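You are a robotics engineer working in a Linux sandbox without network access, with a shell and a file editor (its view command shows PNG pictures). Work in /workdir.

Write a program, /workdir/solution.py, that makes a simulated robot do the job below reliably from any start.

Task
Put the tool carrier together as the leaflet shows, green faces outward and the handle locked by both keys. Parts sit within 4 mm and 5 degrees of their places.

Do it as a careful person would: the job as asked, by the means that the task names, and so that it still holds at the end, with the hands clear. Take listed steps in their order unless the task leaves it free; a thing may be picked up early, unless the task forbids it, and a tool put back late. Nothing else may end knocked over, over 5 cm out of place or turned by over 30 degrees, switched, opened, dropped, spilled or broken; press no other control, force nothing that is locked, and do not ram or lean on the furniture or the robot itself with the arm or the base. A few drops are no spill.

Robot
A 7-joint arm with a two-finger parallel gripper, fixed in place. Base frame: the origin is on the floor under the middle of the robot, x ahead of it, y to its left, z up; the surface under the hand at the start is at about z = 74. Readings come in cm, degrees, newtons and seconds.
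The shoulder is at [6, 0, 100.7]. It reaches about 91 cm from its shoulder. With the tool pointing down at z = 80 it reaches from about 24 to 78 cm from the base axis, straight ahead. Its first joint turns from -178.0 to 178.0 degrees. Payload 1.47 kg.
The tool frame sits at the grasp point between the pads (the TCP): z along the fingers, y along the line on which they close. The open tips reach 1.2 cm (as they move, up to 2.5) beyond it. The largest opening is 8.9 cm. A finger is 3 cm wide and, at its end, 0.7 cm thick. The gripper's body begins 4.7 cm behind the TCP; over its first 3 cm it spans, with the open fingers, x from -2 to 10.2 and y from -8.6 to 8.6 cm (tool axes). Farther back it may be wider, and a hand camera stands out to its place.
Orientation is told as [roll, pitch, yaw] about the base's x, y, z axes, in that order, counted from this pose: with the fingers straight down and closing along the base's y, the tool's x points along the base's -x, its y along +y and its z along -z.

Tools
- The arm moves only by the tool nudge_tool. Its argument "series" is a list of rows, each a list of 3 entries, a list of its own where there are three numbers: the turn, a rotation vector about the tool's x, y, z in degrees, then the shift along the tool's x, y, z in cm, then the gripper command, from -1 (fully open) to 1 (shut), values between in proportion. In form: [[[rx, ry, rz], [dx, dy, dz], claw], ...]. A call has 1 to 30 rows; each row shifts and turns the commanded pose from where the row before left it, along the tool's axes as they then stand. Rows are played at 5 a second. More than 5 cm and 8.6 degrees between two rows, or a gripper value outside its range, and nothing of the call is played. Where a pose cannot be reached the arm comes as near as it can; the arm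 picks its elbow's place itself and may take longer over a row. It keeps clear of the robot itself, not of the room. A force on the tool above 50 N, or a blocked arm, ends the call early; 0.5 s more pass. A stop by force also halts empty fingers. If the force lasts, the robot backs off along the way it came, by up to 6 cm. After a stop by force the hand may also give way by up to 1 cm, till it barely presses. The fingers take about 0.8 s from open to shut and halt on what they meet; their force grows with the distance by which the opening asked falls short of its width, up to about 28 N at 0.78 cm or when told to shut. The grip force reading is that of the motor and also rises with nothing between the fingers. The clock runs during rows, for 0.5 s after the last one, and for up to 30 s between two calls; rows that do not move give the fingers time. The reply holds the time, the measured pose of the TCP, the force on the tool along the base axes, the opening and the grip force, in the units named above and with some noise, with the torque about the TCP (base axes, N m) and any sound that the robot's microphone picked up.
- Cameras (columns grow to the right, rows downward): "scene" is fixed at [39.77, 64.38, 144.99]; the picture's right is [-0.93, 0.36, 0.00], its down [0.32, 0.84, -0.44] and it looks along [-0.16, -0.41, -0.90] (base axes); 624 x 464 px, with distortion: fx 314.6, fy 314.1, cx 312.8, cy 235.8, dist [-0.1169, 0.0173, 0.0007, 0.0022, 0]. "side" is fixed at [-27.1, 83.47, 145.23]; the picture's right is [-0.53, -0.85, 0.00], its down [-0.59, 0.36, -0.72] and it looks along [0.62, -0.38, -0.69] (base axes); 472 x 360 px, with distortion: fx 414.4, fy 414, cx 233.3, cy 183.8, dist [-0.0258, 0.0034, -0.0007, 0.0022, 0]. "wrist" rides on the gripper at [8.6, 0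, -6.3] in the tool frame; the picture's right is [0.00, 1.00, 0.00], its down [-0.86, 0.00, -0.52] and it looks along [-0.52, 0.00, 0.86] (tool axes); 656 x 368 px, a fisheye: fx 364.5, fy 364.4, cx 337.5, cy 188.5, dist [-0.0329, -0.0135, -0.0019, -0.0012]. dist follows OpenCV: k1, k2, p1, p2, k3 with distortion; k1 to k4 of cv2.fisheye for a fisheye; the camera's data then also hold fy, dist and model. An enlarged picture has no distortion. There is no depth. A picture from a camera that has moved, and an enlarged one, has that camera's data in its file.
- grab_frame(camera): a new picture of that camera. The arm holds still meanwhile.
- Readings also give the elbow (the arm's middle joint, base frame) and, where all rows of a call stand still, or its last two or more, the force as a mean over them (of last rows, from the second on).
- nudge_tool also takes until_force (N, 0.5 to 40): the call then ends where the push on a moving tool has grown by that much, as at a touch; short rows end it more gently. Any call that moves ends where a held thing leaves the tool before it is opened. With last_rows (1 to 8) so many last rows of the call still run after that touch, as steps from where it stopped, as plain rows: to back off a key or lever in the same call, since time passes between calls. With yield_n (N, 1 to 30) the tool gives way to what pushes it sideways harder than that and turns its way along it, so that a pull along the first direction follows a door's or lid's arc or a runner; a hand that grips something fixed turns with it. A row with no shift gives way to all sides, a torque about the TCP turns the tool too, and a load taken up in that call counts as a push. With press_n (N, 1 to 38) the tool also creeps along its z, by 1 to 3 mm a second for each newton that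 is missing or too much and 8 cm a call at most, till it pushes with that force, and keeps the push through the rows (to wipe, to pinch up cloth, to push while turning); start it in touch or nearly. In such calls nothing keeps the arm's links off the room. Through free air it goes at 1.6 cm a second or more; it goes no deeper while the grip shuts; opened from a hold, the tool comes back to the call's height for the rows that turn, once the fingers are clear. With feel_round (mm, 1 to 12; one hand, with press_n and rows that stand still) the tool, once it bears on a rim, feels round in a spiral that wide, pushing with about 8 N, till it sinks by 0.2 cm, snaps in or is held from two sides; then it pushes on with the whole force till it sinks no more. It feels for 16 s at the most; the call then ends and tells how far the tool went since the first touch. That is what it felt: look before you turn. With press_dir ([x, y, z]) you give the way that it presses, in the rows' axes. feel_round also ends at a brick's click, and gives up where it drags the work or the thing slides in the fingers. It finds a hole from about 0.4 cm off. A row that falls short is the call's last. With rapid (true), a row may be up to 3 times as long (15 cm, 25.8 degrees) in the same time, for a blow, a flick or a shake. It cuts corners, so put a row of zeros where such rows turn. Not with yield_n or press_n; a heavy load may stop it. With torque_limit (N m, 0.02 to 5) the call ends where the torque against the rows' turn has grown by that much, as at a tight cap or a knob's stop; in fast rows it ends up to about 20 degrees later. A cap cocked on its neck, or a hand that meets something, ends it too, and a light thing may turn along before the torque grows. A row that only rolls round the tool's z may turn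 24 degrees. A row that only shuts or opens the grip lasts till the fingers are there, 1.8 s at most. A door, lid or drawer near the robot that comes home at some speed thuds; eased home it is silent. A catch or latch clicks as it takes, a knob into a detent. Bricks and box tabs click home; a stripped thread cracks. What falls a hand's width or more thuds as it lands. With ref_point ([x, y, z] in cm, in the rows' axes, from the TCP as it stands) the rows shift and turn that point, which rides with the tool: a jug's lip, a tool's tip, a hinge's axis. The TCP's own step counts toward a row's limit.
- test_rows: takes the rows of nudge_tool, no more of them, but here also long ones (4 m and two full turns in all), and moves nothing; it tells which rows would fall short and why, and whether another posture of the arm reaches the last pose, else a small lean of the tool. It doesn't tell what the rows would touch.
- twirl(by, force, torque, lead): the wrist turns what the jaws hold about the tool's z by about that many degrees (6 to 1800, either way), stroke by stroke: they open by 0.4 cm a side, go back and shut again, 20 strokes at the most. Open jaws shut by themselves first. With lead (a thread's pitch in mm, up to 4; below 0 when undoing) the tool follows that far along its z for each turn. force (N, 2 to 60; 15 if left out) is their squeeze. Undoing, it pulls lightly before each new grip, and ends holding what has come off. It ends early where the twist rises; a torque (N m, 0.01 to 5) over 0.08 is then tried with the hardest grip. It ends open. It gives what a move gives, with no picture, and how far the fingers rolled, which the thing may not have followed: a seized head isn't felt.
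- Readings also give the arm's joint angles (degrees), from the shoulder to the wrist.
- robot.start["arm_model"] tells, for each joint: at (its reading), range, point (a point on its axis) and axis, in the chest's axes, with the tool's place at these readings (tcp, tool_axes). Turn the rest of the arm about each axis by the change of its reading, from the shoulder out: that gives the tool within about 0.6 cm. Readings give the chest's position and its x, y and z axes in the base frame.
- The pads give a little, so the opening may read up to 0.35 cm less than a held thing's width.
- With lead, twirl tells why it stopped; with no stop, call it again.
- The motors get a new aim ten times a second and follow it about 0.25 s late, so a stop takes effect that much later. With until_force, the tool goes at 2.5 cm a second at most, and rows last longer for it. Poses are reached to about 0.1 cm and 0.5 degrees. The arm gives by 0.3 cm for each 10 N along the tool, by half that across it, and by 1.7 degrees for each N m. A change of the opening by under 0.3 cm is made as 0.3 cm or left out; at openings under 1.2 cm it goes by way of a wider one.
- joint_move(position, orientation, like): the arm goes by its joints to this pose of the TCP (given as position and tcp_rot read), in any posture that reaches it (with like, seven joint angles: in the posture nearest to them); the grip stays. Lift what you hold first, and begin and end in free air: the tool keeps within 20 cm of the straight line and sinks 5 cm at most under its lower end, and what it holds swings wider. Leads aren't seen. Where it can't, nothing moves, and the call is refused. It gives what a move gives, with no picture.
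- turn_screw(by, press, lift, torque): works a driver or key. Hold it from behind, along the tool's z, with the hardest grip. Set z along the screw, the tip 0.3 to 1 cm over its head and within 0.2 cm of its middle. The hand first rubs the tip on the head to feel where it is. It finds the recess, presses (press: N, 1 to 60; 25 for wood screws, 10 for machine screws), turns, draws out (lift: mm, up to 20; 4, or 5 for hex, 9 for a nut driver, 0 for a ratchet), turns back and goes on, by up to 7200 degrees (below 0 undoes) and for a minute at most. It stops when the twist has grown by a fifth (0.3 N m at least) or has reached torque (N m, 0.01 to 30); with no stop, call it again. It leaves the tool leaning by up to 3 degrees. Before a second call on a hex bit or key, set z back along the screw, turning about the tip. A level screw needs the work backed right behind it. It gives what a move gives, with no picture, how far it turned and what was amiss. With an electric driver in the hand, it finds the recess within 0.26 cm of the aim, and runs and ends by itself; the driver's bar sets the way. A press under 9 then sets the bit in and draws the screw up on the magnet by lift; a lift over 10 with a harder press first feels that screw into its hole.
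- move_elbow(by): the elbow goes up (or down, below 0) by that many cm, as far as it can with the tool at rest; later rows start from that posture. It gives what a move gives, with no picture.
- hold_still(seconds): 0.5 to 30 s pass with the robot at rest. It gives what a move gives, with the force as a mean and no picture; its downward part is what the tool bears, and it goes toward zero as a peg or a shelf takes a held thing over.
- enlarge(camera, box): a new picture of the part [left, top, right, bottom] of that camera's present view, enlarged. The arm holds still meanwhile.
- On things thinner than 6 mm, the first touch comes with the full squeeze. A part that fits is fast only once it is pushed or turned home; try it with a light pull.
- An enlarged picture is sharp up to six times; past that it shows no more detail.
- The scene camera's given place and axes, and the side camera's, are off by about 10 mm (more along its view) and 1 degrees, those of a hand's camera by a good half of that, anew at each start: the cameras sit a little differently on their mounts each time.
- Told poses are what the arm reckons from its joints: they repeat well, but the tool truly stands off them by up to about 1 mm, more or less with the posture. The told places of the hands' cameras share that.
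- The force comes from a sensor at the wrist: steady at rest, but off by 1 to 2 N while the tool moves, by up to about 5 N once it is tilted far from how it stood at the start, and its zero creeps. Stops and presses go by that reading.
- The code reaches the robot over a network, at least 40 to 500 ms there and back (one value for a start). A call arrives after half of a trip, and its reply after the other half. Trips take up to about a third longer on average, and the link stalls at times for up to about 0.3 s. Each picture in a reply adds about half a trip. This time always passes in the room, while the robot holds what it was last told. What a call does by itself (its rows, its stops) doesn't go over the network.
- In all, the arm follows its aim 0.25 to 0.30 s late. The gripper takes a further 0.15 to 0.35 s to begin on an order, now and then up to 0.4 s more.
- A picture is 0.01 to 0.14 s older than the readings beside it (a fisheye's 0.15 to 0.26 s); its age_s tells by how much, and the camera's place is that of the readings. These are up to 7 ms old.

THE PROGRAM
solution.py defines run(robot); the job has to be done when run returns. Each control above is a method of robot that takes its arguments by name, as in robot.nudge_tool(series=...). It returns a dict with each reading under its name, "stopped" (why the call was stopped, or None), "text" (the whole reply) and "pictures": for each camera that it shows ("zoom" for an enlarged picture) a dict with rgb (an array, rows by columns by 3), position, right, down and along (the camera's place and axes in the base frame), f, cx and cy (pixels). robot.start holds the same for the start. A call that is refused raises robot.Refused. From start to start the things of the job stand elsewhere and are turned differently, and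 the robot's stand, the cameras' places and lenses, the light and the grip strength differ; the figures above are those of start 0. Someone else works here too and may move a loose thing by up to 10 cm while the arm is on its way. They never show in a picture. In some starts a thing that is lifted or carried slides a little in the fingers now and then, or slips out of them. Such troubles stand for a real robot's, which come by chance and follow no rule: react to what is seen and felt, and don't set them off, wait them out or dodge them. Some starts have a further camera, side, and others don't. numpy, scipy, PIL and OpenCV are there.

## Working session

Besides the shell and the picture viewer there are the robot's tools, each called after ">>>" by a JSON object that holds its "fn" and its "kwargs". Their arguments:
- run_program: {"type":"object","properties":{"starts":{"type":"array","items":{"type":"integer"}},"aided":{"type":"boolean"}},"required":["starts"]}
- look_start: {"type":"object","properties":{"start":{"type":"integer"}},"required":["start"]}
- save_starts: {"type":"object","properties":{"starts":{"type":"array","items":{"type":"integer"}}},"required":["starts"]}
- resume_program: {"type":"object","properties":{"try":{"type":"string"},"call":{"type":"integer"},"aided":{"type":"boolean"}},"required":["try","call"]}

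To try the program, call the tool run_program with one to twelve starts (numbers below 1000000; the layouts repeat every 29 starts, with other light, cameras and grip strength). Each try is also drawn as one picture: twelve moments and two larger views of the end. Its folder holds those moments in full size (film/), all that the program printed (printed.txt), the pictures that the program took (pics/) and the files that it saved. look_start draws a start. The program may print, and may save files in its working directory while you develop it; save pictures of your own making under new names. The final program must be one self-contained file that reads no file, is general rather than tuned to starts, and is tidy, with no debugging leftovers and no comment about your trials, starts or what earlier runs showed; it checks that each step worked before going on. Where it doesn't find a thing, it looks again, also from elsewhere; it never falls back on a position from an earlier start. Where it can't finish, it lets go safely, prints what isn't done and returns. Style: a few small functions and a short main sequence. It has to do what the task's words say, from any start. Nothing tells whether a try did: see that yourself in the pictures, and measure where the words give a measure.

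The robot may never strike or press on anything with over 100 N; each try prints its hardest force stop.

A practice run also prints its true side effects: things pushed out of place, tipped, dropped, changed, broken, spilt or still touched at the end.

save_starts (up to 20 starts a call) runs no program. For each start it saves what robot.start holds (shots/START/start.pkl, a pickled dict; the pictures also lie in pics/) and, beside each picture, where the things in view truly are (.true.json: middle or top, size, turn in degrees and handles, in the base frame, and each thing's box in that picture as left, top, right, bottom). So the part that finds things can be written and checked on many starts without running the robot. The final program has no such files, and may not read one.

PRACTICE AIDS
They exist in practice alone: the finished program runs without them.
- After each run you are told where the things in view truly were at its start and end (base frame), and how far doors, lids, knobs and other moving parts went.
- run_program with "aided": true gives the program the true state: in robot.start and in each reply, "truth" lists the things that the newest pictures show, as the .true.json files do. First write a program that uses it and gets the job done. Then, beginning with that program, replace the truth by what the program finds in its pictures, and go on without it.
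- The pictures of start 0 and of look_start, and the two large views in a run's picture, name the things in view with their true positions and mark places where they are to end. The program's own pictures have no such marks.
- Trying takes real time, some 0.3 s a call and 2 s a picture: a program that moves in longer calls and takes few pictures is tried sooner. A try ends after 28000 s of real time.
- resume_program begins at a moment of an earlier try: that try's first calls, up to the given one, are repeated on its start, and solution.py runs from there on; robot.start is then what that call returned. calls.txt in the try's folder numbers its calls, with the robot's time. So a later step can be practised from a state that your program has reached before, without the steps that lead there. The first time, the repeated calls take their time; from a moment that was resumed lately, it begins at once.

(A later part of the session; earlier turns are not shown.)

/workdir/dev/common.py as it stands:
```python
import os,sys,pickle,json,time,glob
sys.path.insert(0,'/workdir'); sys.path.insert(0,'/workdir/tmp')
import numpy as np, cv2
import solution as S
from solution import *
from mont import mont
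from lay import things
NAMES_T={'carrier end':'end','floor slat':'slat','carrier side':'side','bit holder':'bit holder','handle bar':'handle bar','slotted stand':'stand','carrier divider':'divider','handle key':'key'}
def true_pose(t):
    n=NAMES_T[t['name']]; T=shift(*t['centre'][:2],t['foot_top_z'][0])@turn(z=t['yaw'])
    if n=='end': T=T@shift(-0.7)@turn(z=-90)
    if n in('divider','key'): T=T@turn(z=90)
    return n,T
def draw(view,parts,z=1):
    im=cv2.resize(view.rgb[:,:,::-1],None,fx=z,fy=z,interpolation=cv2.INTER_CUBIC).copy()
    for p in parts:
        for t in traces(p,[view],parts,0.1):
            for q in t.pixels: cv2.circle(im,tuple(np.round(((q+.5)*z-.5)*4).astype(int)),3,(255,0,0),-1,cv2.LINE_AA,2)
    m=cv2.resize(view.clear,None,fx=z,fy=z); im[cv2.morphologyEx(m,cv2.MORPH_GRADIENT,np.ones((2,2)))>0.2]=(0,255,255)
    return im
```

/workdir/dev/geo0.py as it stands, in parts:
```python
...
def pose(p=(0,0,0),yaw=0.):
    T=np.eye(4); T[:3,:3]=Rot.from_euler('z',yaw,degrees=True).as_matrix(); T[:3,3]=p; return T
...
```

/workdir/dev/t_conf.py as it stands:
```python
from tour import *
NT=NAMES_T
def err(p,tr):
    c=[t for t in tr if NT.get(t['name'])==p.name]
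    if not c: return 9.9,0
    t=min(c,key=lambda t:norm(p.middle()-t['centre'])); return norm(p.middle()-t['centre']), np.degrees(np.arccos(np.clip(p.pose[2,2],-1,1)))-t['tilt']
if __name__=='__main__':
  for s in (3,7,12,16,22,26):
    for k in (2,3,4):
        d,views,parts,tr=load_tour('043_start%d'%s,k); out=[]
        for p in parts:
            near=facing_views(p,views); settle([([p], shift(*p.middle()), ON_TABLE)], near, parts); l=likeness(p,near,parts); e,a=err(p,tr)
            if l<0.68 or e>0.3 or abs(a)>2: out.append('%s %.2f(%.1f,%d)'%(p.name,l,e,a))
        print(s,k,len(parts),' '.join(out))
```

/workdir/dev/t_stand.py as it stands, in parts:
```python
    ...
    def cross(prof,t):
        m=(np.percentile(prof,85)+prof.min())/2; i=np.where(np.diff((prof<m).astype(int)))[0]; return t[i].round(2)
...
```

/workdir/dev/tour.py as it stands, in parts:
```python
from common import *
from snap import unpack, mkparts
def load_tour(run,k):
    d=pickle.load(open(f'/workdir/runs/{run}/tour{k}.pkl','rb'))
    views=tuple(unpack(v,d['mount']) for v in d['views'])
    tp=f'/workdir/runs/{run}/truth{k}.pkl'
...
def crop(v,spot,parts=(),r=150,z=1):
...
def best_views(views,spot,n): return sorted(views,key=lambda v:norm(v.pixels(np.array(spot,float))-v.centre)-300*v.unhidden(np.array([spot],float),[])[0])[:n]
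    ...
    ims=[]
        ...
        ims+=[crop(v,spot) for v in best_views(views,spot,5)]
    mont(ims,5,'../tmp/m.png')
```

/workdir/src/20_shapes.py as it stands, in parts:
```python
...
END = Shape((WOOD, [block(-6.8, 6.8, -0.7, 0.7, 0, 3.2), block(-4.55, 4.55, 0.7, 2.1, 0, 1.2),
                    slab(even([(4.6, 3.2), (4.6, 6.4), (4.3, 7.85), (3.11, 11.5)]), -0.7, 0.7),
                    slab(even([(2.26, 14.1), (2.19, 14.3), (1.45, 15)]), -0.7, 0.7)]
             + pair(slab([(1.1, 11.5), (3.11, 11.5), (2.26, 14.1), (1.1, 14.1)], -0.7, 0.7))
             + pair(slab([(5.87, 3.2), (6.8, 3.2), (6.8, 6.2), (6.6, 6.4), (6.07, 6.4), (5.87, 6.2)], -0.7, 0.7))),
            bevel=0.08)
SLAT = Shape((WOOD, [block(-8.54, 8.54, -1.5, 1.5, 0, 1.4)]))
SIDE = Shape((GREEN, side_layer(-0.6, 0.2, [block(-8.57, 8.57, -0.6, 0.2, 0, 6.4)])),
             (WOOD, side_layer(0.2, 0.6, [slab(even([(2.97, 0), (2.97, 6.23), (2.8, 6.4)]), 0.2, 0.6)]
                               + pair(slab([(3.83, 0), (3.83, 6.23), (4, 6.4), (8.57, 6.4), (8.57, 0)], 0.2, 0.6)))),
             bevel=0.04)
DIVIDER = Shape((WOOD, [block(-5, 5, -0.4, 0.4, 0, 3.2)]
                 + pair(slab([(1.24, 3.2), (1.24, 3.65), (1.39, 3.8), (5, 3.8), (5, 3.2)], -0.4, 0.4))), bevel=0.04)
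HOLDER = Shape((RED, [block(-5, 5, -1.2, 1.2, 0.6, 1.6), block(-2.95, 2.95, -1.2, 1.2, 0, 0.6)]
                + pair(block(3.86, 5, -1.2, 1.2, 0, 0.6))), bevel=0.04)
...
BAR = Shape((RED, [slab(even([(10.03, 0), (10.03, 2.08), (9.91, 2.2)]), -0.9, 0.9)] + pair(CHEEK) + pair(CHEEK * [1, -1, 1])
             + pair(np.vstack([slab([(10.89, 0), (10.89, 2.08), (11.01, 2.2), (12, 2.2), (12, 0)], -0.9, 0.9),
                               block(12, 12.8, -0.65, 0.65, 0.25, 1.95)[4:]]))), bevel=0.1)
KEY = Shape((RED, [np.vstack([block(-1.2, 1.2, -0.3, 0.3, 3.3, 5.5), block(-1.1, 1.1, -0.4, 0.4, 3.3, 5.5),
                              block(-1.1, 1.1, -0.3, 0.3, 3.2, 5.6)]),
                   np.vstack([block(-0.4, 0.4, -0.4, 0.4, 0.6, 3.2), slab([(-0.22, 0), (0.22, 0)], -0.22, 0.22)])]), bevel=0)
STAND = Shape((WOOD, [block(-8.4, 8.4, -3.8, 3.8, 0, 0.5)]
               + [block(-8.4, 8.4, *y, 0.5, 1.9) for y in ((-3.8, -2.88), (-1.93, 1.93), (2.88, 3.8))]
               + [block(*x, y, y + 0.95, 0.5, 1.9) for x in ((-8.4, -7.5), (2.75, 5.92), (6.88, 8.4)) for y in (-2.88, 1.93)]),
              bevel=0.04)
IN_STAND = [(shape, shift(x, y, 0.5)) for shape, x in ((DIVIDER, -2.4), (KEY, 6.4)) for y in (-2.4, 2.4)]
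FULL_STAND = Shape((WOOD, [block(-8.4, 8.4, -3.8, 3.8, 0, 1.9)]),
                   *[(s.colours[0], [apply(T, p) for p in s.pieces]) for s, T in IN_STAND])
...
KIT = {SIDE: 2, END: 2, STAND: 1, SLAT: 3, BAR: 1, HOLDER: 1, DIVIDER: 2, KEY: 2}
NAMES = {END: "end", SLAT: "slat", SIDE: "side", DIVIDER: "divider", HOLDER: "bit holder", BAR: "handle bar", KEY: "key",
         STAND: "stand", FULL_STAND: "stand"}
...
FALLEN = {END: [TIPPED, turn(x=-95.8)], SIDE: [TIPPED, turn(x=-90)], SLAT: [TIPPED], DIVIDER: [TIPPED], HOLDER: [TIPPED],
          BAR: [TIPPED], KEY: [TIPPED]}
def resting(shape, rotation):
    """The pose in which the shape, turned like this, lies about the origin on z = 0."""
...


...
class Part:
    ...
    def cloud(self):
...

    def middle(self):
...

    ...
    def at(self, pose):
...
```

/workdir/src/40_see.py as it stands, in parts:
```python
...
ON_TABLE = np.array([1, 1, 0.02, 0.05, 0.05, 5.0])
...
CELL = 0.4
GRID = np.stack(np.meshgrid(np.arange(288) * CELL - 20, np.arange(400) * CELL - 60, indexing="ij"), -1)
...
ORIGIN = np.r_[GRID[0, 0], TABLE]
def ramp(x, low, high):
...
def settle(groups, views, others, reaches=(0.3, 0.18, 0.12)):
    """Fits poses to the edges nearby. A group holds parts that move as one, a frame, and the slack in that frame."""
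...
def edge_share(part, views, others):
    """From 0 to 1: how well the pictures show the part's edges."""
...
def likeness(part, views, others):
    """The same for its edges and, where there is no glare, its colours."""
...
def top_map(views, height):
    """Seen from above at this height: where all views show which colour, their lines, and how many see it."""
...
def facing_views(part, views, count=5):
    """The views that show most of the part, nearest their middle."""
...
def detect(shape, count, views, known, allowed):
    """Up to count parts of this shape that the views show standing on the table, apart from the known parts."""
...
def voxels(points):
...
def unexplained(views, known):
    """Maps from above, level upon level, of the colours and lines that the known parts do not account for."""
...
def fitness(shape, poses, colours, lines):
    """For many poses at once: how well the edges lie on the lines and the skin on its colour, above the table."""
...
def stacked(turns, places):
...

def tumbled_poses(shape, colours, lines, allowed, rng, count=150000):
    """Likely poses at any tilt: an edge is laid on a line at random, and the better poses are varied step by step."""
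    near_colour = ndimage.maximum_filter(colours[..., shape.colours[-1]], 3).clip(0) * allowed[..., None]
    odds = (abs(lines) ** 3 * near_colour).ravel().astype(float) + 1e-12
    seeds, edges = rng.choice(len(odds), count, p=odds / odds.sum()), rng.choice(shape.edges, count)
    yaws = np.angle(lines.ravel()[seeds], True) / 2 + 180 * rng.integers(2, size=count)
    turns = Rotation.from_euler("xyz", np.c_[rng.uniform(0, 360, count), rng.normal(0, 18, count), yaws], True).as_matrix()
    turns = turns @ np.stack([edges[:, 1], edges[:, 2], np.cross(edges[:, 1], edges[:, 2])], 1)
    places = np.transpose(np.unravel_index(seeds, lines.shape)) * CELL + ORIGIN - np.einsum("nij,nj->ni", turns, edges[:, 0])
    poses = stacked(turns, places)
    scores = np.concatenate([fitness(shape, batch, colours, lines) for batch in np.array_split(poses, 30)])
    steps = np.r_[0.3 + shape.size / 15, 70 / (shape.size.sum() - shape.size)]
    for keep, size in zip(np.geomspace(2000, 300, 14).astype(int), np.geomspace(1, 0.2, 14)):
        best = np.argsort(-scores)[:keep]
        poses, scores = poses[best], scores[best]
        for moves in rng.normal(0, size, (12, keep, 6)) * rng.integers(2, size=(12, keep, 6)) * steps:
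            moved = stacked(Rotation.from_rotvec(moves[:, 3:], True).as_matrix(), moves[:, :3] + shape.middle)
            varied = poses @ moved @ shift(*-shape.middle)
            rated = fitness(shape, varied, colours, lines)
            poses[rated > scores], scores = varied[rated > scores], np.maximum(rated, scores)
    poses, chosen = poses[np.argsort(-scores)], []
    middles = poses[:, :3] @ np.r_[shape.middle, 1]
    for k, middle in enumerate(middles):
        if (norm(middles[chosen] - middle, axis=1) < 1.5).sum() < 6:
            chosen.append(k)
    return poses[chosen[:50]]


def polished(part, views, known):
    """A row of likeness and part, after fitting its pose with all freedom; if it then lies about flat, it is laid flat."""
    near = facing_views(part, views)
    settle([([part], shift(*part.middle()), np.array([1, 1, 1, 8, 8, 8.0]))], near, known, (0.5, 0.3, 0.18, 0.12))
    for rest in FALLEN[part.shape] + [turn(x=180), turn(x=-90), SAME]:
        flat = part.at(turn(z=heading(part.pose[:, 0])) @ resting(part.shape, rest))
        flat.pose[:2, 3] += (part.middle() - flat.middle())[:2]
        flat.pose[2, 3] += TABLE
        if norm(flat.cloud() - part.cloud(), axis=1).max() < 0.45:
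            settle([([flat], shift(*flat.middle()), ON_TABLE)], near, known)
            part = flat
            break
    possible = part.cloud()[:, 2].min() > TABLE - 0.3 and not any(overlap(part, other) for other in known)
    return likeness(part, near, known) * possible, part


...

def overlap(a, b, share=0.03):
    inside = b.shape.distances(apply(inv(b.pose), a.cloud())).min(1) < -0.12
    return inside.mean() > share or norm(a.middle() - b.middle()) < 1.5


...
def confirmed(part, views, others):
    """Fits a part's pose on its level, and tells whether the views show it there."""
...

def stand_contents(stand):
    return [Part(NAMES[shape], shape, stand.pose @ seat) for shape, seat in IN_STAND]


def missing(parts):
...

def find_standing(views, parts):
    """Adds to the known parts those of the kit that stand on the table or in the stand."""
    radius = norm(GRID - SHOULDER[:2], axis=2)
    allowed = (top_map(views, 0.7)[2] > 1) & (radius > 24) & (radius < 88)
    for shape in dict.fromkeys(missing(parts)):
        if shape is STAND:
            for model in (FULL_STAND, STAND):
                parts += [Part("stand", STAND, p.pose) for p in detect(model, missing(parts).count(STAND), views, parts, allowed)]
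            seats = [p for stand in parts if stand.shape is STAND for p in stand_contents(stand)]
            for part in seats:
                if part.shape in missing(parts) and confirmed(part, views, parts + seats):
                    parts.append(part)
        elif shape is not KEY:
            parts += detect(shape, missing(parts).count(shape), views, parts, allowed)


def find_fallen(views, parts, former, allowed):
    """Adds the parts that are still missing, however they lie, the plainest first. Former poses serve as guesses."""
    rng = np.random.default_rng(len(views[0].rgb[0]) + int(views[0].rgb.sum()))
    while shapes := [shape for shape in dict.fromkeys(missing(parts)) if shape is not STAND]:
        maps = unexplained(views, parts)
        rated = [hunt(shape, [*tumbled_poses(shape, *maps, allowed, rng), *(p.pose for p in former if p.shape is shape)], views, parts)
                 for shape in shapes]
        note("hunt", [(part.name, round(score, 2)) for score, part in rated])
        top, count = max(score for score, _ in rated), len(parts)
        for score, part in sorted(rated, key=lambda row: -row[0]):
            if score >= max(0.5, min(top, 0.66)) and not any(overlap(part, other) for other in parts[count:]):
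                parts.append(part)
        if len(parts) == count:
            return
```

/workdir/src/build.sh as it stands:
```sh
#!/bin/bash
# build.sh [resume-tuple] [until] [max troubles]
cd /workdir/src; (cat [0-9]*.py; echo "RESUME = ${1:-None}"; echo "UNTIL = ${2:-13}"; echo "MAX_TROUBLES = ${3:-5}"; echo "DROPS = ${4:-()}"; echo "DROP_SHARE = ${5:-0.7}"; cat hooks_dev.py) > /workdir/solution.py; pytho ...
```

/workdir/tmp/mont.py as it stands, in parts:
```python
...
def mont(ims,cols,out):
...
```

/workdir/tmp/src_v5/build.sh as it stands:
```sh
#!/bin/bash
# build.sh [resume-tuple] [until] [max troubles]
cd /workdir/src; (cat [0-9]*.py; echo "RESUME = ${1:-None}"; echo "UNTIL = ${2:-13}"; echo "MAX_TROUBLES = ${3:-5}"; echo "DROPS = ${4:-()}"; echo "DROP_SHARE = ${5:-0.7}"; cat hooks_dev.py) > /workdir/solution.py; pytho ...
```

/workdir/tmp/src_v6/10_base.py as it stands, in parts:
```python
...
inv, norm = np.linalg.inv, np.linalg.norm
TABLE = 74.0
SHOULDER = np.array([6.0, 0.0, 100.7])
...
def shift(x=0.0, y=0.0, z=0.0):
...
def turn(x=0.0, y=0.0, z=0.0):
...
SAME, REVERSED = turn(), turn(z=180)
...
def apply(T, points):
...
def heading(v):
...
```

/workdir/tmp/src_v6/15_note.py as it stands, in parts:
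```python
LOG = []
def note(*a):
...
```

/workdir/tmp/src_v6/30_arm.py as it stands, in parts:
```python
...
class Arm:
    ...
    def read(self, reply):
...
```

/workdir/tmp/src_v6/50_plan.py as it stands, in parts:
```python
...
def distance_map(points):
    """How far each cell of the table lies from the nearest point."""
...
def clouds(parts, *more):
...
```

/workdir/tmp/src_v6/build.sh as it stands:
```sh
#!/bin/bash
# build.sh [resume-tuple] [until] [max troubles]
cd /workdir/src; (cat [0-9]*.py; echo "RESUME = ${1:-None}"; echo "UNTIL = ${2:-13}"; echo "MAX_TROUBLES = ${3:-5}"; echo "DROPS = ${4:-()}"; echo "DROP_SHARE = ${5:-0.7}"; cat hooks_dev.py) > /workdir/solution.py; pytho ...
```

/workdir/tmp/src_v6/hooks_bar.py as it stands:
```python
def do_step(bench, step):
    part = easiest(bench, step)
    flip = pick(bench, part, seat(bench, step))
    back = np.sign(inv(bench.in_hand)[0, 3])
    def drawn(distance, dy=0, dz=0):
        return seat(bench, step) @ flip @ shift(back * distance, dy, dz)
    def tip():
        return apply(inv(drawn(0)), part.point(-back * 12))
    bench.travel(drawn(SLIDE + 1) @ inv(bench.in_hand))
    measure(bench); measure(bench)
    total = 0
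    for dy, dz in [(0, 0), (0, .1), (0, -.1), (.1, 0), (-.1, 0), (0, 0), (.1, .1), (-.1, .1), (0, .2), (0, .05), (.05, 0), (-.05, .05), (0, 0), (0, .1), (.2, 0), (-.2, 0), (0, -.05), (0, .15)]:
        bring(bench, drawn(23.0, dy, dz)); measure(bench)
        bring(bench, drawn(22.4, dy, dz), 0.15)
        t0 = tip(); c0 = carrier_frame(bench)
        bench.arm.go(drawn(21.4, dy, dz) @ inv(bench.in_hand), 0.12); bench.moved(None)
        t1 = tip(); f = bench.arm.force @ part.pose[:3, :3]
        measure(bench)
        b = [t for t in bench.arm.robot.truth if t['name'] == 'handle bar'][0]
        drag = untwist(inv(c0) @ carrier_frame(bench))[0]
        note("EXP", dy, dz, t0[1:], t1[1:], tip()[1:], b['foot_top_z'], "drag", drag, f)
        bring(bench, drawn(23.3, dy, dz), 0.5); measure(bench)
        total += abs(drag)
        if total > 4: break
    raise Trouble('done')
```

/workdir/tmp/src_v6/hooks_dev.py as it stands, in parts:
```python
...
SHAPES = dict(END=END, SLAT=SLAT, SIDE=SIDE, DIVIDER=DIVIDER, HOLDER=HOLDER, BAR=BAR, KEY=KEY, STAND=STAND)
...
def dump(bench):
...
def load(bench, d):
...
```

```bash
cd /workdir; cat dev/ed.py; PYTHONPATH=dev python3 - <<'E'
from ed import *
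import re
p='src/40_see.py'; s=open(p).read()
a=s.index('def polished('); b=s.index('def overlap(')
s=s[:a]+'''def polished(part, views, known, bare):
    """A row of likeness and part, after fitting its pose with all freedom; if it then lies about flat, it is laid flat."""
    near = facing_views(part, views)
    settle([([part], shift(*part.middle()), np.array([1, 1, 1, 8, 8, 8.0]))], near, known, (0.5, 0.3, 0.18, 0.12))
    for rest in FALLEN[part.shape] + [turn(x=180), turn(x=-90), SAME]:
        flat = part.at(turn(z=heading(part.pose[:, 0])) @ resting(part.shape, rest))
        flat.pose[:2, 3] += (part.middle() - flat.middle())[:2]
        flat.pose[2, 3] += TABLE
        if norm(flat.cloud() - part.cloud(), axis=1).max() < 0.45:
            settle([([flat], shift(*flat.middle()), ON_TABLE)], near, known)
            part = flat
            break
    possible = part.cloud()[:, 2].min() > TABLE - 0.3 and not any(overlap(part, other) for other in known)
    return likeness(part, near, known) * possible * (0.7 + 0.3 * bare[voxels(part.cloud())[:2]].mean()), part


def hunt(shape, guesses, views, known, bare):
    """The row of likeness and part that comes of the best guess, or of turning it round in its place."""
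    rated = sorted((polished(Part(NAMES[shape], shape, pose), views, known, bare) for pose in guesses), key=lambda row: -row[0])
    turns = np.r_[180 * np.eye(3), 12 * np.eye(3), -12 * np.eye(3), [[90, 0, 0], [-90, 0, 0]]]
    turns = [shift(*shape.middle) @ turn(*v) @ shift(*-shape.middle) for v in turns]
    rated += [polished(part.at(part.pose @ T), views, known, bare) for _, part in rated[:3] for T in turns]
    return max(rated, key=lambda row: row[0])


'''+s[b:]
s=s.replace("colours[..., shape.colours[-1]], 3).clip(0) * allowed[..., None]","colours[..., sorted(set(shape.colours))].sum(3), 3).clip(0) * allowed[..., None]")
a=s.index('def find_standing(')
s=s[:a]+'''def find_standing(views, parts):
    """Adds to the known parts those of the kit that stand on the table or in the stand."""
    radius = norm(GRID - SHOULDER[:2], axis=2)
    allowed = (top_map(views, 0.7)[2] > 1) & (radius > 24) & (radius < 88)
    for shape in dict.fromkeys(missing(parts)):
        if shape is STAND:
            for model in (FULL_STAND, STAND):
                parts += [Part("stand", STAND, p.pose) for p in detect(model, missing(parts).count(STAND), views, parts, allowed)]
            seats = stand_contents(parts)
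            parts += [p for p in seats if p.shape in missing(parts) and confirmed(p, views, parts + seats)]
        elif shape is not KEY:
            parts += detect(shape, missing(parts).count(shape), views, parts, allowed)


def askew_in_stand(parts):
    """Ways in which dividers and keys may have fallen back into the stand."""
    ways = {KEY: [shift(z=1.2) @ turn(x, y) @ shift(z=-1.2) for x, y in product((-12, 0, 12), repeat=2)],
            DIVIDER: [SAME] + [shift(x * side, 0, 0.75) @ turn(y=-9 * side) for side in (-1, 1) for x in (0.6, 1.3, 2)]}
    return [part.at(part.pose @ way) for part in stand_contents(parts) for way in ways[part.shape]]


def find_fallen(views, parts, former, bare):
    """Adds the parts that are still missing, however they lie, the plainest first. Former poses serve as guesses."""
    rng, allowed = np.random.default_rng(int(views[0].rgb.sum())), ndimage.binary_dilation(bare, iterations=5)
    while shapes := [shape for shape in dict.fromkeys(missing(parts)) if shape is not STAND]:
        maps, guesses = unexplained(views, parts), former + askew_in_stand(parts)
        rated = [hunt(shape, [*tumbled_poses(shape, *maps, allowed, rng), *(p.pose for p in guesses if p.shape is shape)],
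                      views, parts, bare) for shape in shapes]
        note("hunt", [(part.name, round(score, 2)) for score, part in rated])
        top, count = max(score for score, _ in rated), len(parts)
        for score, part in sorted(rated, key=lambda row: -row[0]):
            if score >= max(0.55, min(top, 0.66)) and not any(overlap(part, other) for other in parts[count:]):
                parts.append(part)
        if len(parts) == count:
            return


def find_kit(views, former, bare):
    """The parts in view: those that are where they were, those that stand anew and, after a trouble, the fallen ones."""
    parts = [p for p in former if confirmed(p, views, former)]
    count = len(parts)
    find_standing(views, parts)
    if former:
        for k in range(count, len(parts)):
            if parts[k].shape is not STAND:
                parts[k] = hunt(parts[k].shape, [parts[k].pose], views, parts[:k] + parts[k + 1:], bare)[1]
        find_fallen(views, parts, former, bare)
    return parts
'''
s=s.replace('''def stand_contents(stand):
    return [Part(NAMES[shape], shape, stand.pose @ seat) for shape, seat in IN_STAND]''','''def stand_contents(parts):
    return [Part(NAMES[shape], shape, stand.pose @ seat) for stand in parts if stand.shape is STAND for shape, seat in IN_STAND]''')
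open(p,'w').write(s)
E
cat > dev/t_hunt.py <<'E'
from tour import *
from t_conf import err
for a in sys.argv[1:]:
    s,k=map(int,a.split(',')); run='043_start%d'%s; t0=time.time()
    d,views,former,tr=load_tour(run,k); S.LOG.clear()
    bare=pickle.load(open(f'../runs/{run}/state0.pkl','rb'))['bare']
    parts=find_kit(views,former,bare>0); top_map.cache_clear()
    f=lambda p:'%s %.2f(%.1f,%d)'%(p.name[-5:],likeness(p,facing_views(p,views),parts),*err(p,tr))
    bad=lambda p:p.name!='stand' and (err(p,tr)[0]>0.3 or abs(err(p,tr)[1])>3)
    print('==',a,'%.0fs'%(time.time()-t0),'BAD',[f(p)+'*'*(p in former) for p in parts if bad(p)],'NEW',' '.join(f(p) for p in parts if p not in former and not bad(p)),'MISS',[NAMES[x] for x in missing(parts)], S.LOG[-1] if missing(parts) else '',flush=True)
    pickle.dump([(p.name,[k for k,v in S.SHAPES.items() if v is p.shape][0],p.pose) for p in parts],open(f'../runs/{run}/found{k}.pkl','wb'))
E
bash src/build.sh; cd dev; export OMP_NUM_THREADS=1; (timeout 570 python3 t_hunt.py 3,2 3,3 3,4 7,2 7,3 7,4 12,2 12,3 12,4 > ../tmp/h1.txt 2>&1 &) ; timeout 570 python3 t_hunt.py 16,2 16,3 16,4 22,2 22,3 22,4 26,2 26,3 26,4 > ../tmp/h2.txt 2>&1; cat ../tmp/h1.txt ../tmp/h2.txt
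```

```text
def edit(p, *pairs):
    p='/workdir/src/'+p; s=open(p).read()
    for a,b in pairs:
        assert s.count(a)>=1, (p,a)
        s=s.replace(a,b)
    open(p,'w').write(s)
def between(p,a,b,new):
    p='/workdir/src/'+p; s=open(p).read(); i=s.index(a); j=s.index(b,i) if b else len(s); open(p,'w').write(s[:i]+new+s[j:])
== 3,2 17s BAD [] NEW slat 0.84(0.2,0) key 0.81(0.2,0) MISS [] 
== 3,3 44s BAD [] NEW side 0.88(0.1,0) slat 0.87(0.2,0) older 0.87(0.1,0) vider 0.59(0.1,0) MISS ['key'] hunt [('key', (0.45))]
== 3,4 81s BAD ['vider 0.63(0.2,-6)'] NEW side 0.89(0.2,0) side 0.88(0.1,0) slat 0.86(0.2,0) older 0.73(0.1,0) key 0.76(0.2,0) vider 0.58(0.1,0) MISS ['key'] hunt [('key', (0.39))]
== 7,2 114s BAD ['slat 0.86(0.1,179)', 'e bar 0.82(0.2,179)'] NEW side 0.92(0.1,1) end 0.81(0.1,0) side 0.84(0.1,0) MISS ['key'] hunt [('key', (0.39))]
== 7,3 136s BAD ['vider 0.79(0.2,3)', 'side 0.72(0.3,2)', 'e bar 0.88(0.2,179)', 'key 0.61(0.5,0)'] NEW slat 0.88(0.1,0) older 0.83(0.2,0) end 0.80(0.2,0) side 0.84(0.1,0) MISS ['key'] hunt [('key', (0.43))]
== 7,4 75s BAD [] NEW slat 0.86(0.1,0) older 0.89(0.1,0) vider 0.82(0.1,0) side 0.82(0.1,0) end 0.80(0.1,0) MISS ['side', 'handle bar', 'key', 'key'] hunt [('side', (0.43)), ('handle bar', (0.14)), ('key', (0.51))]
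== 12,2 28s BAD [] NEW slat 0.82(0.1,0) key 0.83(0.1,0) end 0.79(0.0,0) MISS [] 
== 12,3 54s BAD [] NEW side 0.90(0.0,0) slat 0.85(0.1,0) older 0.89(0.1,0) key 0.85(0.1,0) end 0.81(0.0,0) MISS ['divider'] hunt [('divider', (0.52))]
== 16,2 76s BAD ['slat 0.85(0.1,-179)'] NEW end 0.87(0.1,0) e bar 0.94(0.1,-1) key 0.76(0.1,1) side 0.86(0.1,0) MISS ['side'] hunt [('side', (0.29))]
== 16,3 59s BAD [] NEW end 0.85(0.1,0) slat 0.86(0.1,0) older 0.90(0.0,0) vider 0.81(0.1,0) e bar 0.92(0.1,0) side 0.89(0.1,0) key 0.67(0.2,0) side 0.91(0.1,0) MISS [] 
== 16,4 97s BAD ['slat 0.88(0.1,-179)', 'e bar 0.90(0.1,-3)', 'vider 0.63(11.3,-63)'] NEW end 0.82(0.0,0) older 0.92(0.1,0) side 0.88(0.1,0) vider 0.78(0.1,0) key 0.75(0.2,0) MISS ['side', 'key'] hunt [('side', (0.41)), ('key', (0.41))]
== 22,2 37s BAD ['slat 0.85(0.1,179)', 'e bar 0.88(0.1,179)'] NEW end 0.88(0.1,0) key 0.79(0.1,0) MISS ['key'] hunt [('key', (0.37))]
== 22,3 65s BAD ['slat 0.76(0.1,179)', 'e bar 0.92(0.1,179)', 'vider 0.60(1.5,58)'] NEW side 0.85(0.1,0) end 0.85(0.1,0) older 0.87(0.1,0) key 0.81(0.1,0) MISS ['key'] hunt [('key', (0.4))]
== 22,4 64s BAD [] NEW side 0.84(0.1,0) end 0.88(0.1,0) slat 0.85(0.1,0) e bar 0.87(0.1,0) older 0.83(0.1,0) vider 0.82(0.1,0) side 0.91(0.1,1) key 0.77(0.1,0) vider 0.77(0.1,0) MISS ['key'] hunt [('key', (0.42))]
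== 26,2 33s BAD ['slat 0.84(0.1,179)'] NEW end 0.81(0.1,0) key 0.78(0.1,0) MISS ['key'] hunt [('key', (0.54))]
== 26,3 84s BAD [] NEW end 0.81(0.1,0) slat 0.85(0.1,0) older 0.80(0.1,0) side 0.84(0.1,-1) key 0.74(0.1,0) end 0.81(0.2,0) vider 0.68(0.1,0) vider 0.55(0.2,2) MISS ['key'] hunt [('key', (0.55))]
```

```bash
cd /workdir/dev; cat > v_miss.py <<'E'
from tour import *
from t_conf import err
ims=[]
for a in sys.argv[1:]:
    s,k=map(int,a.split(',')); run='043_start%d'%s
    d,views,former,tr=load_tour(run,k)
    parts=[Part(n,SHAPES[x],T) for n,x,T in pickle.load(open(f'../runs/{run}/found{k}.pkl','rb'))]
    for t in tr:
        if t['name'] in NAMES_T and t['centre'][2]>70 and min(norm(p.middle()-t['centre']) for p in parts)>0.4:
            print(a,t['name'],t['centre'],t['tilt'],t['foot_top_z'])
            for v in best_views(views,t['centre'],4):
                im=crop(v,t['centre'],(),r=100,z=2); cv2.putText(im,a,(3,15),0,0.5,(0,0,255),1); ims.append(im)
mont(ims[:48],8,'../tmp/m.png')
E
python3 v_miss.py 3,3 3,4 22,2 26,2 12,3 16,2 16,4 7,4
```

```text
3,3 handle key [45.6, -5.0, 74.4] 90 [74.0, 74.8]
3,4 handle key [45.6, -5.0, 74.4] 90 [74.0, 74.8]
22,2 handle key [37.0, -3.0, 75.2] 90 [74.0, 76.4]
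26,2 handle key [29.3, 34.2, 77.3] 0 [74.5, 80.1]
12,3 carrier divider [32.6, 43.8, 75.3] 122 [74.0, 76.7]
16,2 carrier side [11.9, 68.9, 74.6] 90 [74.0, 75.2]
16,4 carrier side [11.9, 68.9, 74.6] 90 [74.0, 75.2]
16,4 carrier divider [28.7, 53.6, 75.0] 70 [74.0, 76.0]
16,4 handle key [32.0, 50.1, 75.9] 53 [73.2, 78.5]
7,4 carrier side [10.7, 64.7, 76.0] 70 [74.0, 77.9]
7,4 handle key [27.2, 39.9, 77.7] 35 [75.2, 80.3]
7,4 handle bar [6.7, 65.4, 75.1] 0 [74.0, 76.2]
```

View /workdir/tmp/m.png

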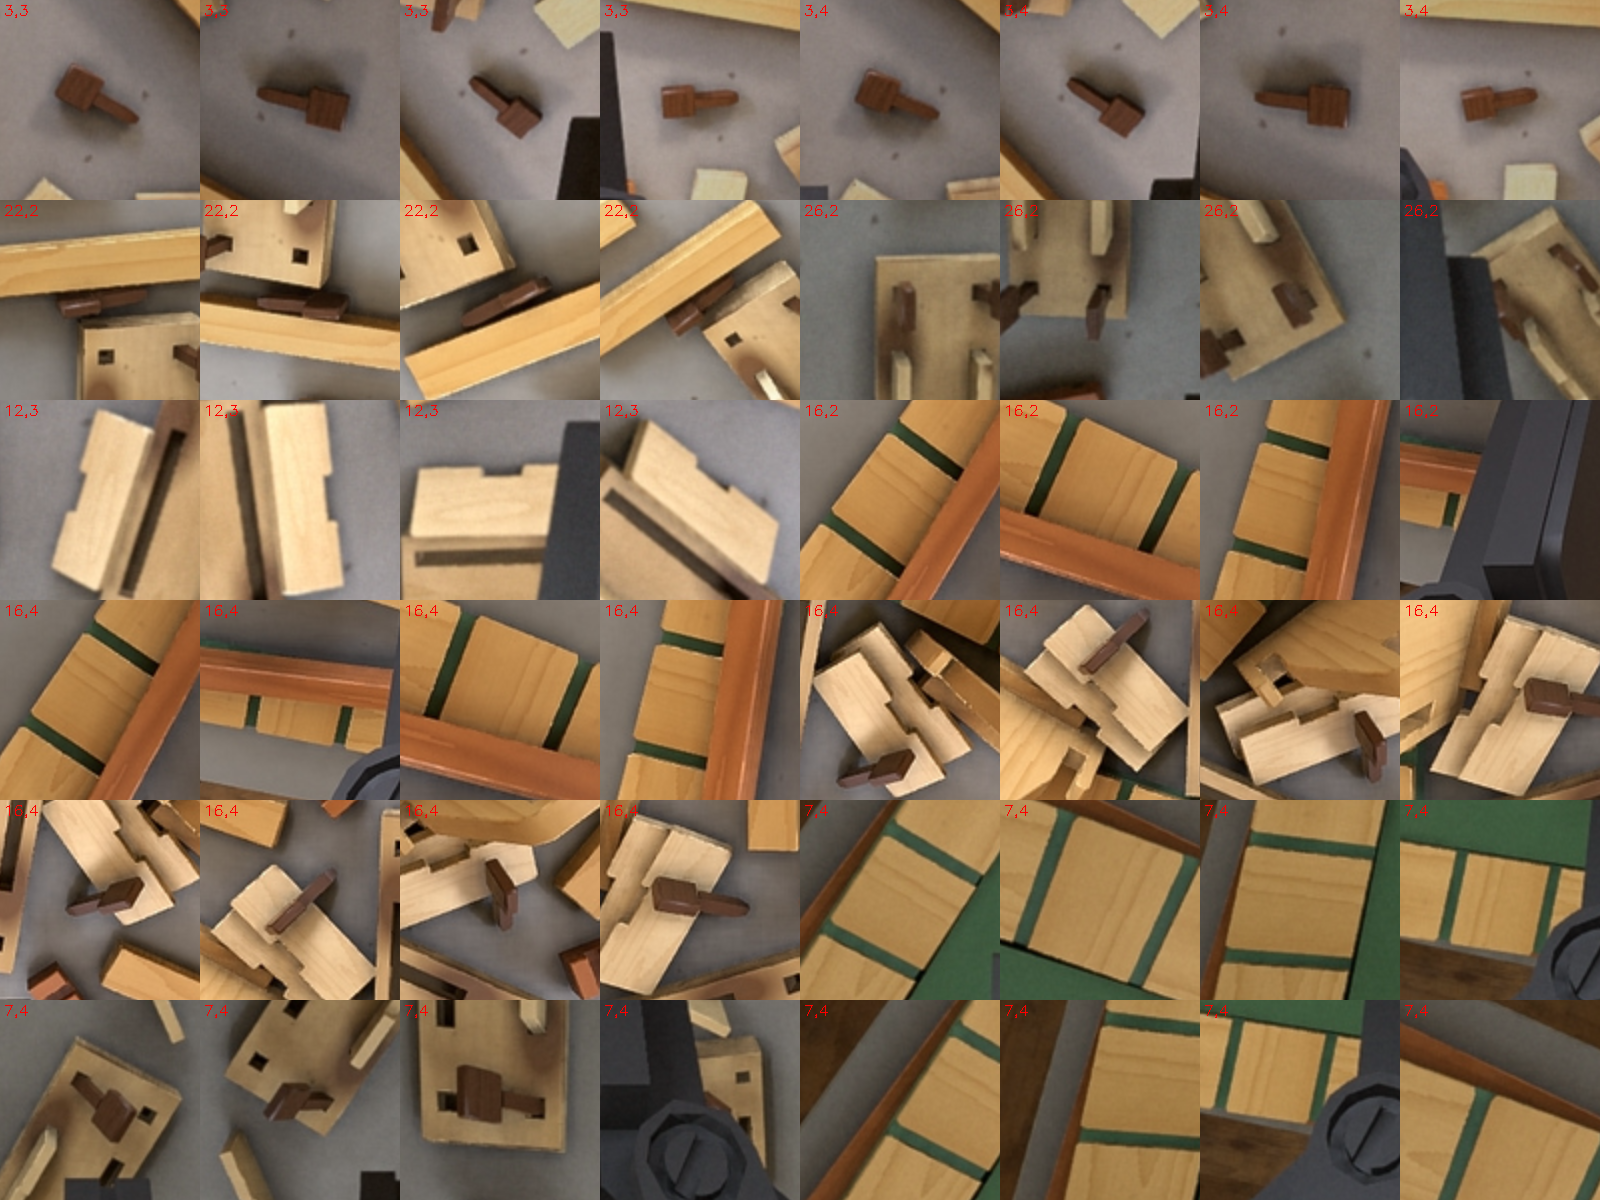

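```bash
cd /workdir/dev; cat > t_one.py <<'E'
from tour import *
from t_conf import err
from scipy.spatial.transform import Rotation as Rot
SH={'key':KEY,'divider':DIVIDER,'side':SIDE,'handle bar':BAR,'end':END,'slat':SLAT,'bit holder':HOLDER}
for a in sys.argv[1:]:
    s,k=map(int,a.split(',')); run='043_start%d'%s
    d,views,former,tr=load_tour(run,k)
    bare=pickle.load(open(f'../runs/{run}/state0.pkl','rb'))['bare']>0
    parts=[Part(n,SHAPES[x],T) for n,x,T in pickle.load(open(f'../runs/{run}/found{k}.pkl','rb'))]
    parts=[p for p in parts if p.name=='stand' or err(p,tr)[0]<0.4]
    maps=unexplained(views,parts)
    for t in tr:
        if t['name'] in NAMES_T and t['centre'][2]>70 and min(norm(p.middle()-t['centre']) for p in parts)>0.4:
            sh=SH[NAMES_T[t['name']]]; rng=np.random.default_rng(0)
            R=Rot.random(400000,random_state=1).as_matrix(); R=R[abs(np.degrees(np.arccos(R[:,2,2]))-t['tilt'])<2.5]
            P=stacked(R,t['centre']-R@sh.middle); f=fitness(sh,P,*maps); o=np.argsort(-f)[:12]
            sc,p=hunt(sh,P[o],views,parts,bare); near=facing_views(p,views)
            G=tumbled_poses(sh,*maps,ndimage.binary_dilation(bare,iterations=5),rng); fg=fitness(sh,G,*maps)
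            dm=norm(G[:,:3]@np.r_[sh.middle,1]-t['centre'],axis=1)
            print(a,t['name'],'score %.2f like %.2f edges %.2f bare %.2f'%(sc,likeness(p,near,parts),edge_share(p,near,parts),bare[voxels(p.cloud())[:2]].mean()),'err',np.round(err(p,tr),1),'fit %.2f'%fitness(sh,p.pose[None],*maps)[0],'col %.2f'%maps[0][(*voxels(apply(p.pose,sh.skin[:,0])),sh.skin_colours)].mean(),'found fits',fg[[0,10,-1]].round(2),'nearest',dm.min().round(1),dm.argmin(),flush=True)
E
export OMP_NUM_THREADS=1; (python3 t_one.py 3,3 22,2 26,2 12,3 > ../tmp/h1.txt 2>&1 &); python3 t_one.py 16,2 16,4 7,4 > ../tmp/h2.txt 2>&1; cat ../tmp/h1.txt ../tmp/h2.txt
```

```text
3,3 handle key score 0.84 like 0.84 edges 0.84 bare 1.00 err [0.1 0. ] fit 0.47 col 0.28 found fits [0.61 0.6  0.55] nearest 46.2 24
22,2 handle key score 0.79 like 0.79 edges 0.79 bare 1.00 err [0.2 0.4] fit 0.38 col 0.66 found fits [0.59 0.55 0.52] nearest 30.5 19
26,2 handle key score 0.63 like 0.63 edges 0.63 bare 1.00 err [0.1 0.8] fit 0.26 col 0.30 found fits [0.52 0.49 0.43] nearest 41.8 6
12,3 carrier divider score 0.79 like 0.79 edges 0.79 bare 1.00 err [ 0.  -1.8] fit 0.31 col 0.31 found fits [0.47 0.4  0.37] nearest 6.3 37
16,2 carrier side score 0.85 like 0.86 edges 0.86 bare 0.98 err [ 0.1 -0. ] fit 0.52 col 0.45 found fits [0.48 0.39 0.35] nearest 0.5 1
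16,4 carrier side score 0.87 like 0.88 edges 0.88 bare 0.98 err [0. 0.] fit 0.47 col 0.45 found fits [0.57 0.35 0.31] nearest 0.3 1
16,4 carrier divider score 0.76 like 0.76 edges 0.76 bare 1.00 err [ 0.1 -2.1] fit 0.22 col 0.21 found fits [0.55 0.49 0.42] nearest 2.0 29
16,4 handle key score 0.81 like 0.81 edges 0.81 bare 1.00 err [0.1 0.2] fit 0.27 col 0.38 found fits [0.5  0.48 0.42] nearest 45.9 2
7,4 carrier side score 0.90 like 0.90 edges 0.90 bare 1.00 err [0.1 0.1] fit 0.68 col 0.47 found fits [0.72 0.45 0.39] nearest 0.4 3
7,4 handle key score 0.80 like 0.80 edges 0.80 bare 1.00 err [0.2 0.8] fit 0.29 col 0.41 found fits [0.53 0.5  0.44] nearest 29.3 6
7,4 handle bar score 0.17 like 0.17 edges 0.39 bare 1.00 err [0.2 9.4] fit 0.36 col 0.29 found fits [0.48 0.46 0.41] nearest 0.2 32
```

```bash
cd /workdir; python3 - <<'E'
p='src/40_see.py'; s=open(p).read()
a=s.index('def tumbled_poses('); b=s.index('def polished(')
s=s[:a]+'''def best_few(shape, poses, scores, count, each):
    """The numbers of the best poses, but only so many from each patch of the table."""
    order = np.argsort(-scores)
    patches = np.floor((poses[order, :2] @ np.r_[shape.middle, 1]) / 3) @ [1, 1000]
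    by_patch = np.argsort(patches, kind="stable")
    ranks = np.arange(len(order)) - np.searchsorted(patches[by_patch], patches[by_patch])
    return order[np.sort(by_patch[ranks < each])[:count]]


def tumbled_poses(shape, colours, lines, rng, count=150000):
    """Likely poses at any tilt: an edge is laid on a line at random, and the better poses are varied step by step."""
    near_colour = ndimage.maximum_filter(colours[..., sorted(set(shape.colours))].sum(3), 3).clip(0)
    odds = (abs(lines) ** 3 * near_colour).ravel().astype(float) + 1e-12
    seeds, edges = rng.choice(len(odds), count, p=odds / odds.sum()), rng.choice(shape.edges, count)
    yaws = np.angle(lines.ravel()[seeds], True) / 2 + 180 * rng.integers(2, size=count)
    turns = Rotation.from_euler("xyz", np.c_[rng.uniform(0, 360, count), rng.normal(0, 18, count), yaws], True).as_matrix()
    turns = turns @ np.stack([edges[:, 1], edges[:, 2], np.cross(edges[:, 1], edges[:, 2])], 1)
    places = np.transpose(np.unravel_index(seeds, lines.shape)) * CELL + ORIGIN - np.einsum("nij,nj->ni", turns, edges[:, 0])
    poses = stacked(turns, places)
    scores = np.concatenate([fitness(shape, batch, colours, lines) for batch in np.array_split(poses, 30)])
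    steps = np.r_[0.3 + shape.size / 15, 70 / (shape.size.sum() - shape.size)]
    for keep, size in zip(np.geomspace(3000, 500, 14).astype(int), np.geomspace(1, 0.2, 14)):
        best = best_few(shape, poses, scores, keep, keep // 25)
        poses, scores = poses[best], scores[best]
        for moves in rng.normal(0, size, (12, len(best), 6)) * rng.integers(2, size=(12, len(best), 6)) * steps:
            moved = stacked(Rotation.from_rotvec(moves[:, 3:], True).as_matrix(), moves[:, :3] + shape.middle)
            varied = poses @ moved @ shift(*-shape.middle)
            rated = fitness(shape, varied, colours, lines)
            poses[rated > scores], scores = varied[rated > scores], np.maximum(rated, scores)
    return poses[best_few(shape, poses, scores, 70, 5)]


'''+s[b:]
a=s.index('def find_fallen('); b=s.index('def find_kit(')
s=s[:a]+'''def find_fallen(views, parts, lost, bare):
    """Adds the parts that are still missing, however they lie, the plainest first; most likely they are near the lost ones."""
    rng = np.random.default_rng(int(views[0].rgb.sum()))
    odds = np.where(bare, 1, 0.4) * (0.5 + 0.5 * ramp(distance_map(clouds(lost, SHOULDER[None])), 35, 12))
    while shapes := [shape for shape in dict.fromkeys(missing(parts)) if shape is not STAND]:
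        (colours, lines), guesses = unexplained(views, parts), lost + askew_in_stand(parts)
        maps = np.minimum(colours, colours * odds[..., None, None]), lines * odds[..., None]
        rated = [hunt(shape, [*tumbled_poses(shape, *maps, rng), *(p.pose for p in guesses if p.shape is shape)], views, parts, bare)
                 for shape in shapes]
        note("hunt", [(part.name, round(score, 2)) for score, part in rated])
        top, count = max(score for score, _ in rated), len(parts)
        for score, part in sorted(rated, key=lambda row: -row[0]):
            if score >= max(0.55, min(top, 0.72)) and not any(overlap(part, other) for other in parts[count:]):
                parts.append(part)
        if len(parts) == count:
            return


def find_kit(views, former, lost, bare):
    """The parts that are where they were, those that stand elsewhere and, given the bare table, the fallen ones."""
    parts = [p for p in former if confirmed(p, views, former)]
    count = len(parts)
    lost += [p for p in former if p not in parts]
    find_standing(views, parts)
    if bare is not None:
        for k in range(count, len(parts)):
            if parts[k].shape in (SIDE, DIVIDER, HOLDER, BAR):
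                parts[k] = hunt(parts[k].shape, [parts[k].pose], views, parts[:k] + parts[k + 1:], bare)[1]
        find_fallen(views, parts, lost, bare)
    return parts
'''
s=s.replace('''    for rest in FALLEN[part.shape] + [turn(x=180), turn(x=-90), SAME]:''','''    if part.shape in (SLAT, BAR) and part.pose[2, 2] < 0:
        part.pose = part.pose @ shift(z=part.shape.size[2]) @ turn(x=180)
    for rest in FALLEN[part.shape] + [turn(x=180), turn(x=-90), SAME]:''')
open(p,'w').write(s)
E
cat > dev/lostof.py <<'E'
import re
def lost_of(run,k):
    from solution import Part,shift,KEY,np
    log=open(f'/workdir/runs/{run}/log.txt').read().split('tour %d call'%k)[0]
    return [Part('x',KEY,shift(*map(float,m.split()))) for m in re.findall(r'DEVDROP [^\[]*\[([^\]]*)\]',log)]
E
sed -i 's/parts=find_kit(views,former,bare>0)/parts=find_kit(views,former,lost_of(run,k),bare>0)/; 2a from lostof import lost_of' dev/t_hunt.py
sed -i "s/or abs(err(p,tr)\[1\])>3)/or 3<abs(err(p,tr)[1])<177+9*(p.shape not in (SLAT,BAR)))/" dev/t_hunt.py
bash src/build.sh; cd dev; export OMP_NUM_THREADS=1; (timeout 1500 python3 t_hunt.py 3,3 3,4 7,2 7,3 7,4 12,3 12,4 3,2 12,2 > ../tmp/h1.txt 2>&1 &) ; timeout 1500 python3 t_hunt.py 16,2 16,3 16,4 22,2 22,3 22,4 26,2 26,3 26,4 > ../tmp/h2.txt 2>&1; sleep 60; cat ../tmp/h1.txt ../tmp/h2.txt
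```

```text
Still running in the background as job /tmp/bash_jobs.1000/31d23f38c79e (pid 9012).
```

```bash
cd /workdir; sleep 240; cat tmp/h1.txt tmp/h2.txt; grep -h "^pick" runs/039*/log.txt runs/040*/log.txt | awk '{c=($2=="handle"||$2=="bit")?$4:$3; if (c>3) print}' | cut -c1-150
```

```text
== 3,3 52s BAD [] NEW side 0.88(0.1,0) slat 0.86(0.2,0) older 0.87(0.1,0) key 0.84(0.1,0) vider 0.59(0.1,0) MISS [] 
== 3,4 90s BAD [] NEW side 0.89(0.2,0) side 0.88(0.1,0) slat 0.85(0.2,0) older 0.73(0.1,0) key 0.86(0.2,0) key 0.76(0.2,0) vider 0.63(0.1,0) vider 0.58(0.1,0) MISS [] 
== 7,2 103s BAD [] NEW slat 0.86(0.1,0) side 0.84(0.1,0) end 0.81(0.1,0) side 0.92(0.1,0) MISS ['handle bar', 'key'] hunt [('handle bar', (0.32)), ('key', (0.51))]
== 7,3 138s BAD ['vider 0.79(0.2,3)', 'key 0.61(0.5,0)'] NEW slat 0.88(0.1,0) older 0.83(0.2,0) side 0.84(0.1,0) end 0.80(0.2,0) side 0.93(0.1,0) e bar 0.87(0.2,0) MISS ['key'] hunt [('key', (0.41))]
== 7,4 80s BAD [] NEW slat 0.86(0.1,0) older 0.89(0.1,0) vider 0.82(0.1,0) end 0.80(0.1,0) side 0.79(0.3,-2) MISS ['side', 'handle bar', 'key', 'key'] hunt [('side', (0.41)), ('handle bar', (0.26)), ('key', (0.55))]
== 12,3 40s BAD [] NEW side 0.90(0.0,0) slat 0.84(0.1,0) older 0.89(0.1,0) key 0.85(0.1,0) end 0.81(0.0,0) vider 0.78(0.0,-1) MISS [] 
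== 12,4 106s BAD ['vider 0.73(0.3,9)'] NEW slat 0.78(0.1,0) older 0.87(0.1,0) side 0.89(0.1,0) key 0.85(0.1,0) vider 0.82(0.0,0) side 0.88(0.1,1) key 0.75(0.1,0) end 0.79(0.0,0) MISS [] 
== 3,2 15s BAD [] NEW slat 0.84(0.2,0) key 0.81(0.2,0) MISS [] 
== 12,2 26s BAD [] NEW slat 0.81(0.1,0) key 0.83(0.1,0) end 0.79(0.0,0) MISS [] 
== 16,2 66s BAD [] NEW end 0.87(0.1,0) slat 0.85(0.1,-179) e bar 0.94(0.1,0) side 0.86(0.1,0) key 0.76(0.1,1) side 0.86(0.1,0) MISS [] 
== 16,3 91s BAD [] NEW end 0.85(0.1,0) slat 0.85(0.1,-179) older 0.90(0.0,0) vider 0.81(0.1,0) e bar 0.93(0.1,-1) side 0.89(0.1,0) side 0.91(0.1,0) key 0.67(0.2,0) MISS [] 
== 16,4 98s BAD ['vider 0.63(11.3,-63)'] NEW end 0.82(0.0,0) slat 0.86(0.1,-179) older 0.92(0.1,0) e bar 0.90(0.0,-1) side 0.88(0.1,0) vider 0.79(0.1,0) key 0.75(0.2,0) side 0.88(0.0,0) key 0.81(0.1,0) MISS [] 
== 22,2 39s BAD [] NEW end 0.88(0.1,0) slat 0.85(0.1,0) e bar 0.87(0.1,0) key 0.79(0.2,0) key 0.79(0.1,0) MISS [] 
== 22,3 51s BAD [] NEW side 0.85(0.1,0) end 0.85(0.1,0) slat 0.74(0.1,0) e bar 0.91(0.1,0) older 0.87(0.1,0) key 0.81(0.1,0) vider 0.78(0.1,0) key 0.79(0.1,0) MISS [] 
== 22,4 63s BAD [] NEW side 0.84(0.1,0) end 0.88(0.1,0) slat 0.83(0.1,0) e bar 0.87(0.1,0) older 0.83(0.1,0) vider 0.82(0.1,0) side 0.91(0.1,1) vider 0.77(0.1,0) key 0.77(0.1,0) key 0.77(0.2,0) MISS [] 
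== 26,2 34s BAD [] NEW end 0.81(0.1,0) slat 0.84(0.1,0) key 0.79(0.1,0) MISS ['key'] hunt [('key', (0.54))]
== 26,3 103s BAD [] NEW end 0.81(0.1,0) slat 0.81(0.1,0) older 0.80(0.1,0) side 0.84(0.1,-1) key 0.74(0.1,0) end 0.81(0.2,0) vider 0.68(0.1,0) vider 0.55(0.2,2) MISS ['key'] hunt [('key', (0.55))]
== 26,4 84s BAD ['vider 0.76(0.2,176)'] NEW end 0.81(0.1,0) slat 0.88(0.1,0) older 0.85(0.1,0) side 0.88(0.1,-1) key 0.78(0.2,0) vider 0.77(0.1,0) side 0.80(0.1,-1) key 0.73(0.2,-2) end 0.81(0.1,0) MISS [] 
pick side 11.75 [-0.19  2.03  3.2 ] [0. 1. 0.] [-1. -0. -0.] 8.40 0 [ 75.84  59.07  76.68 -31.42  13.04  21.33] [ 52.84  54.    85.59  10.37  11.71 -6
```

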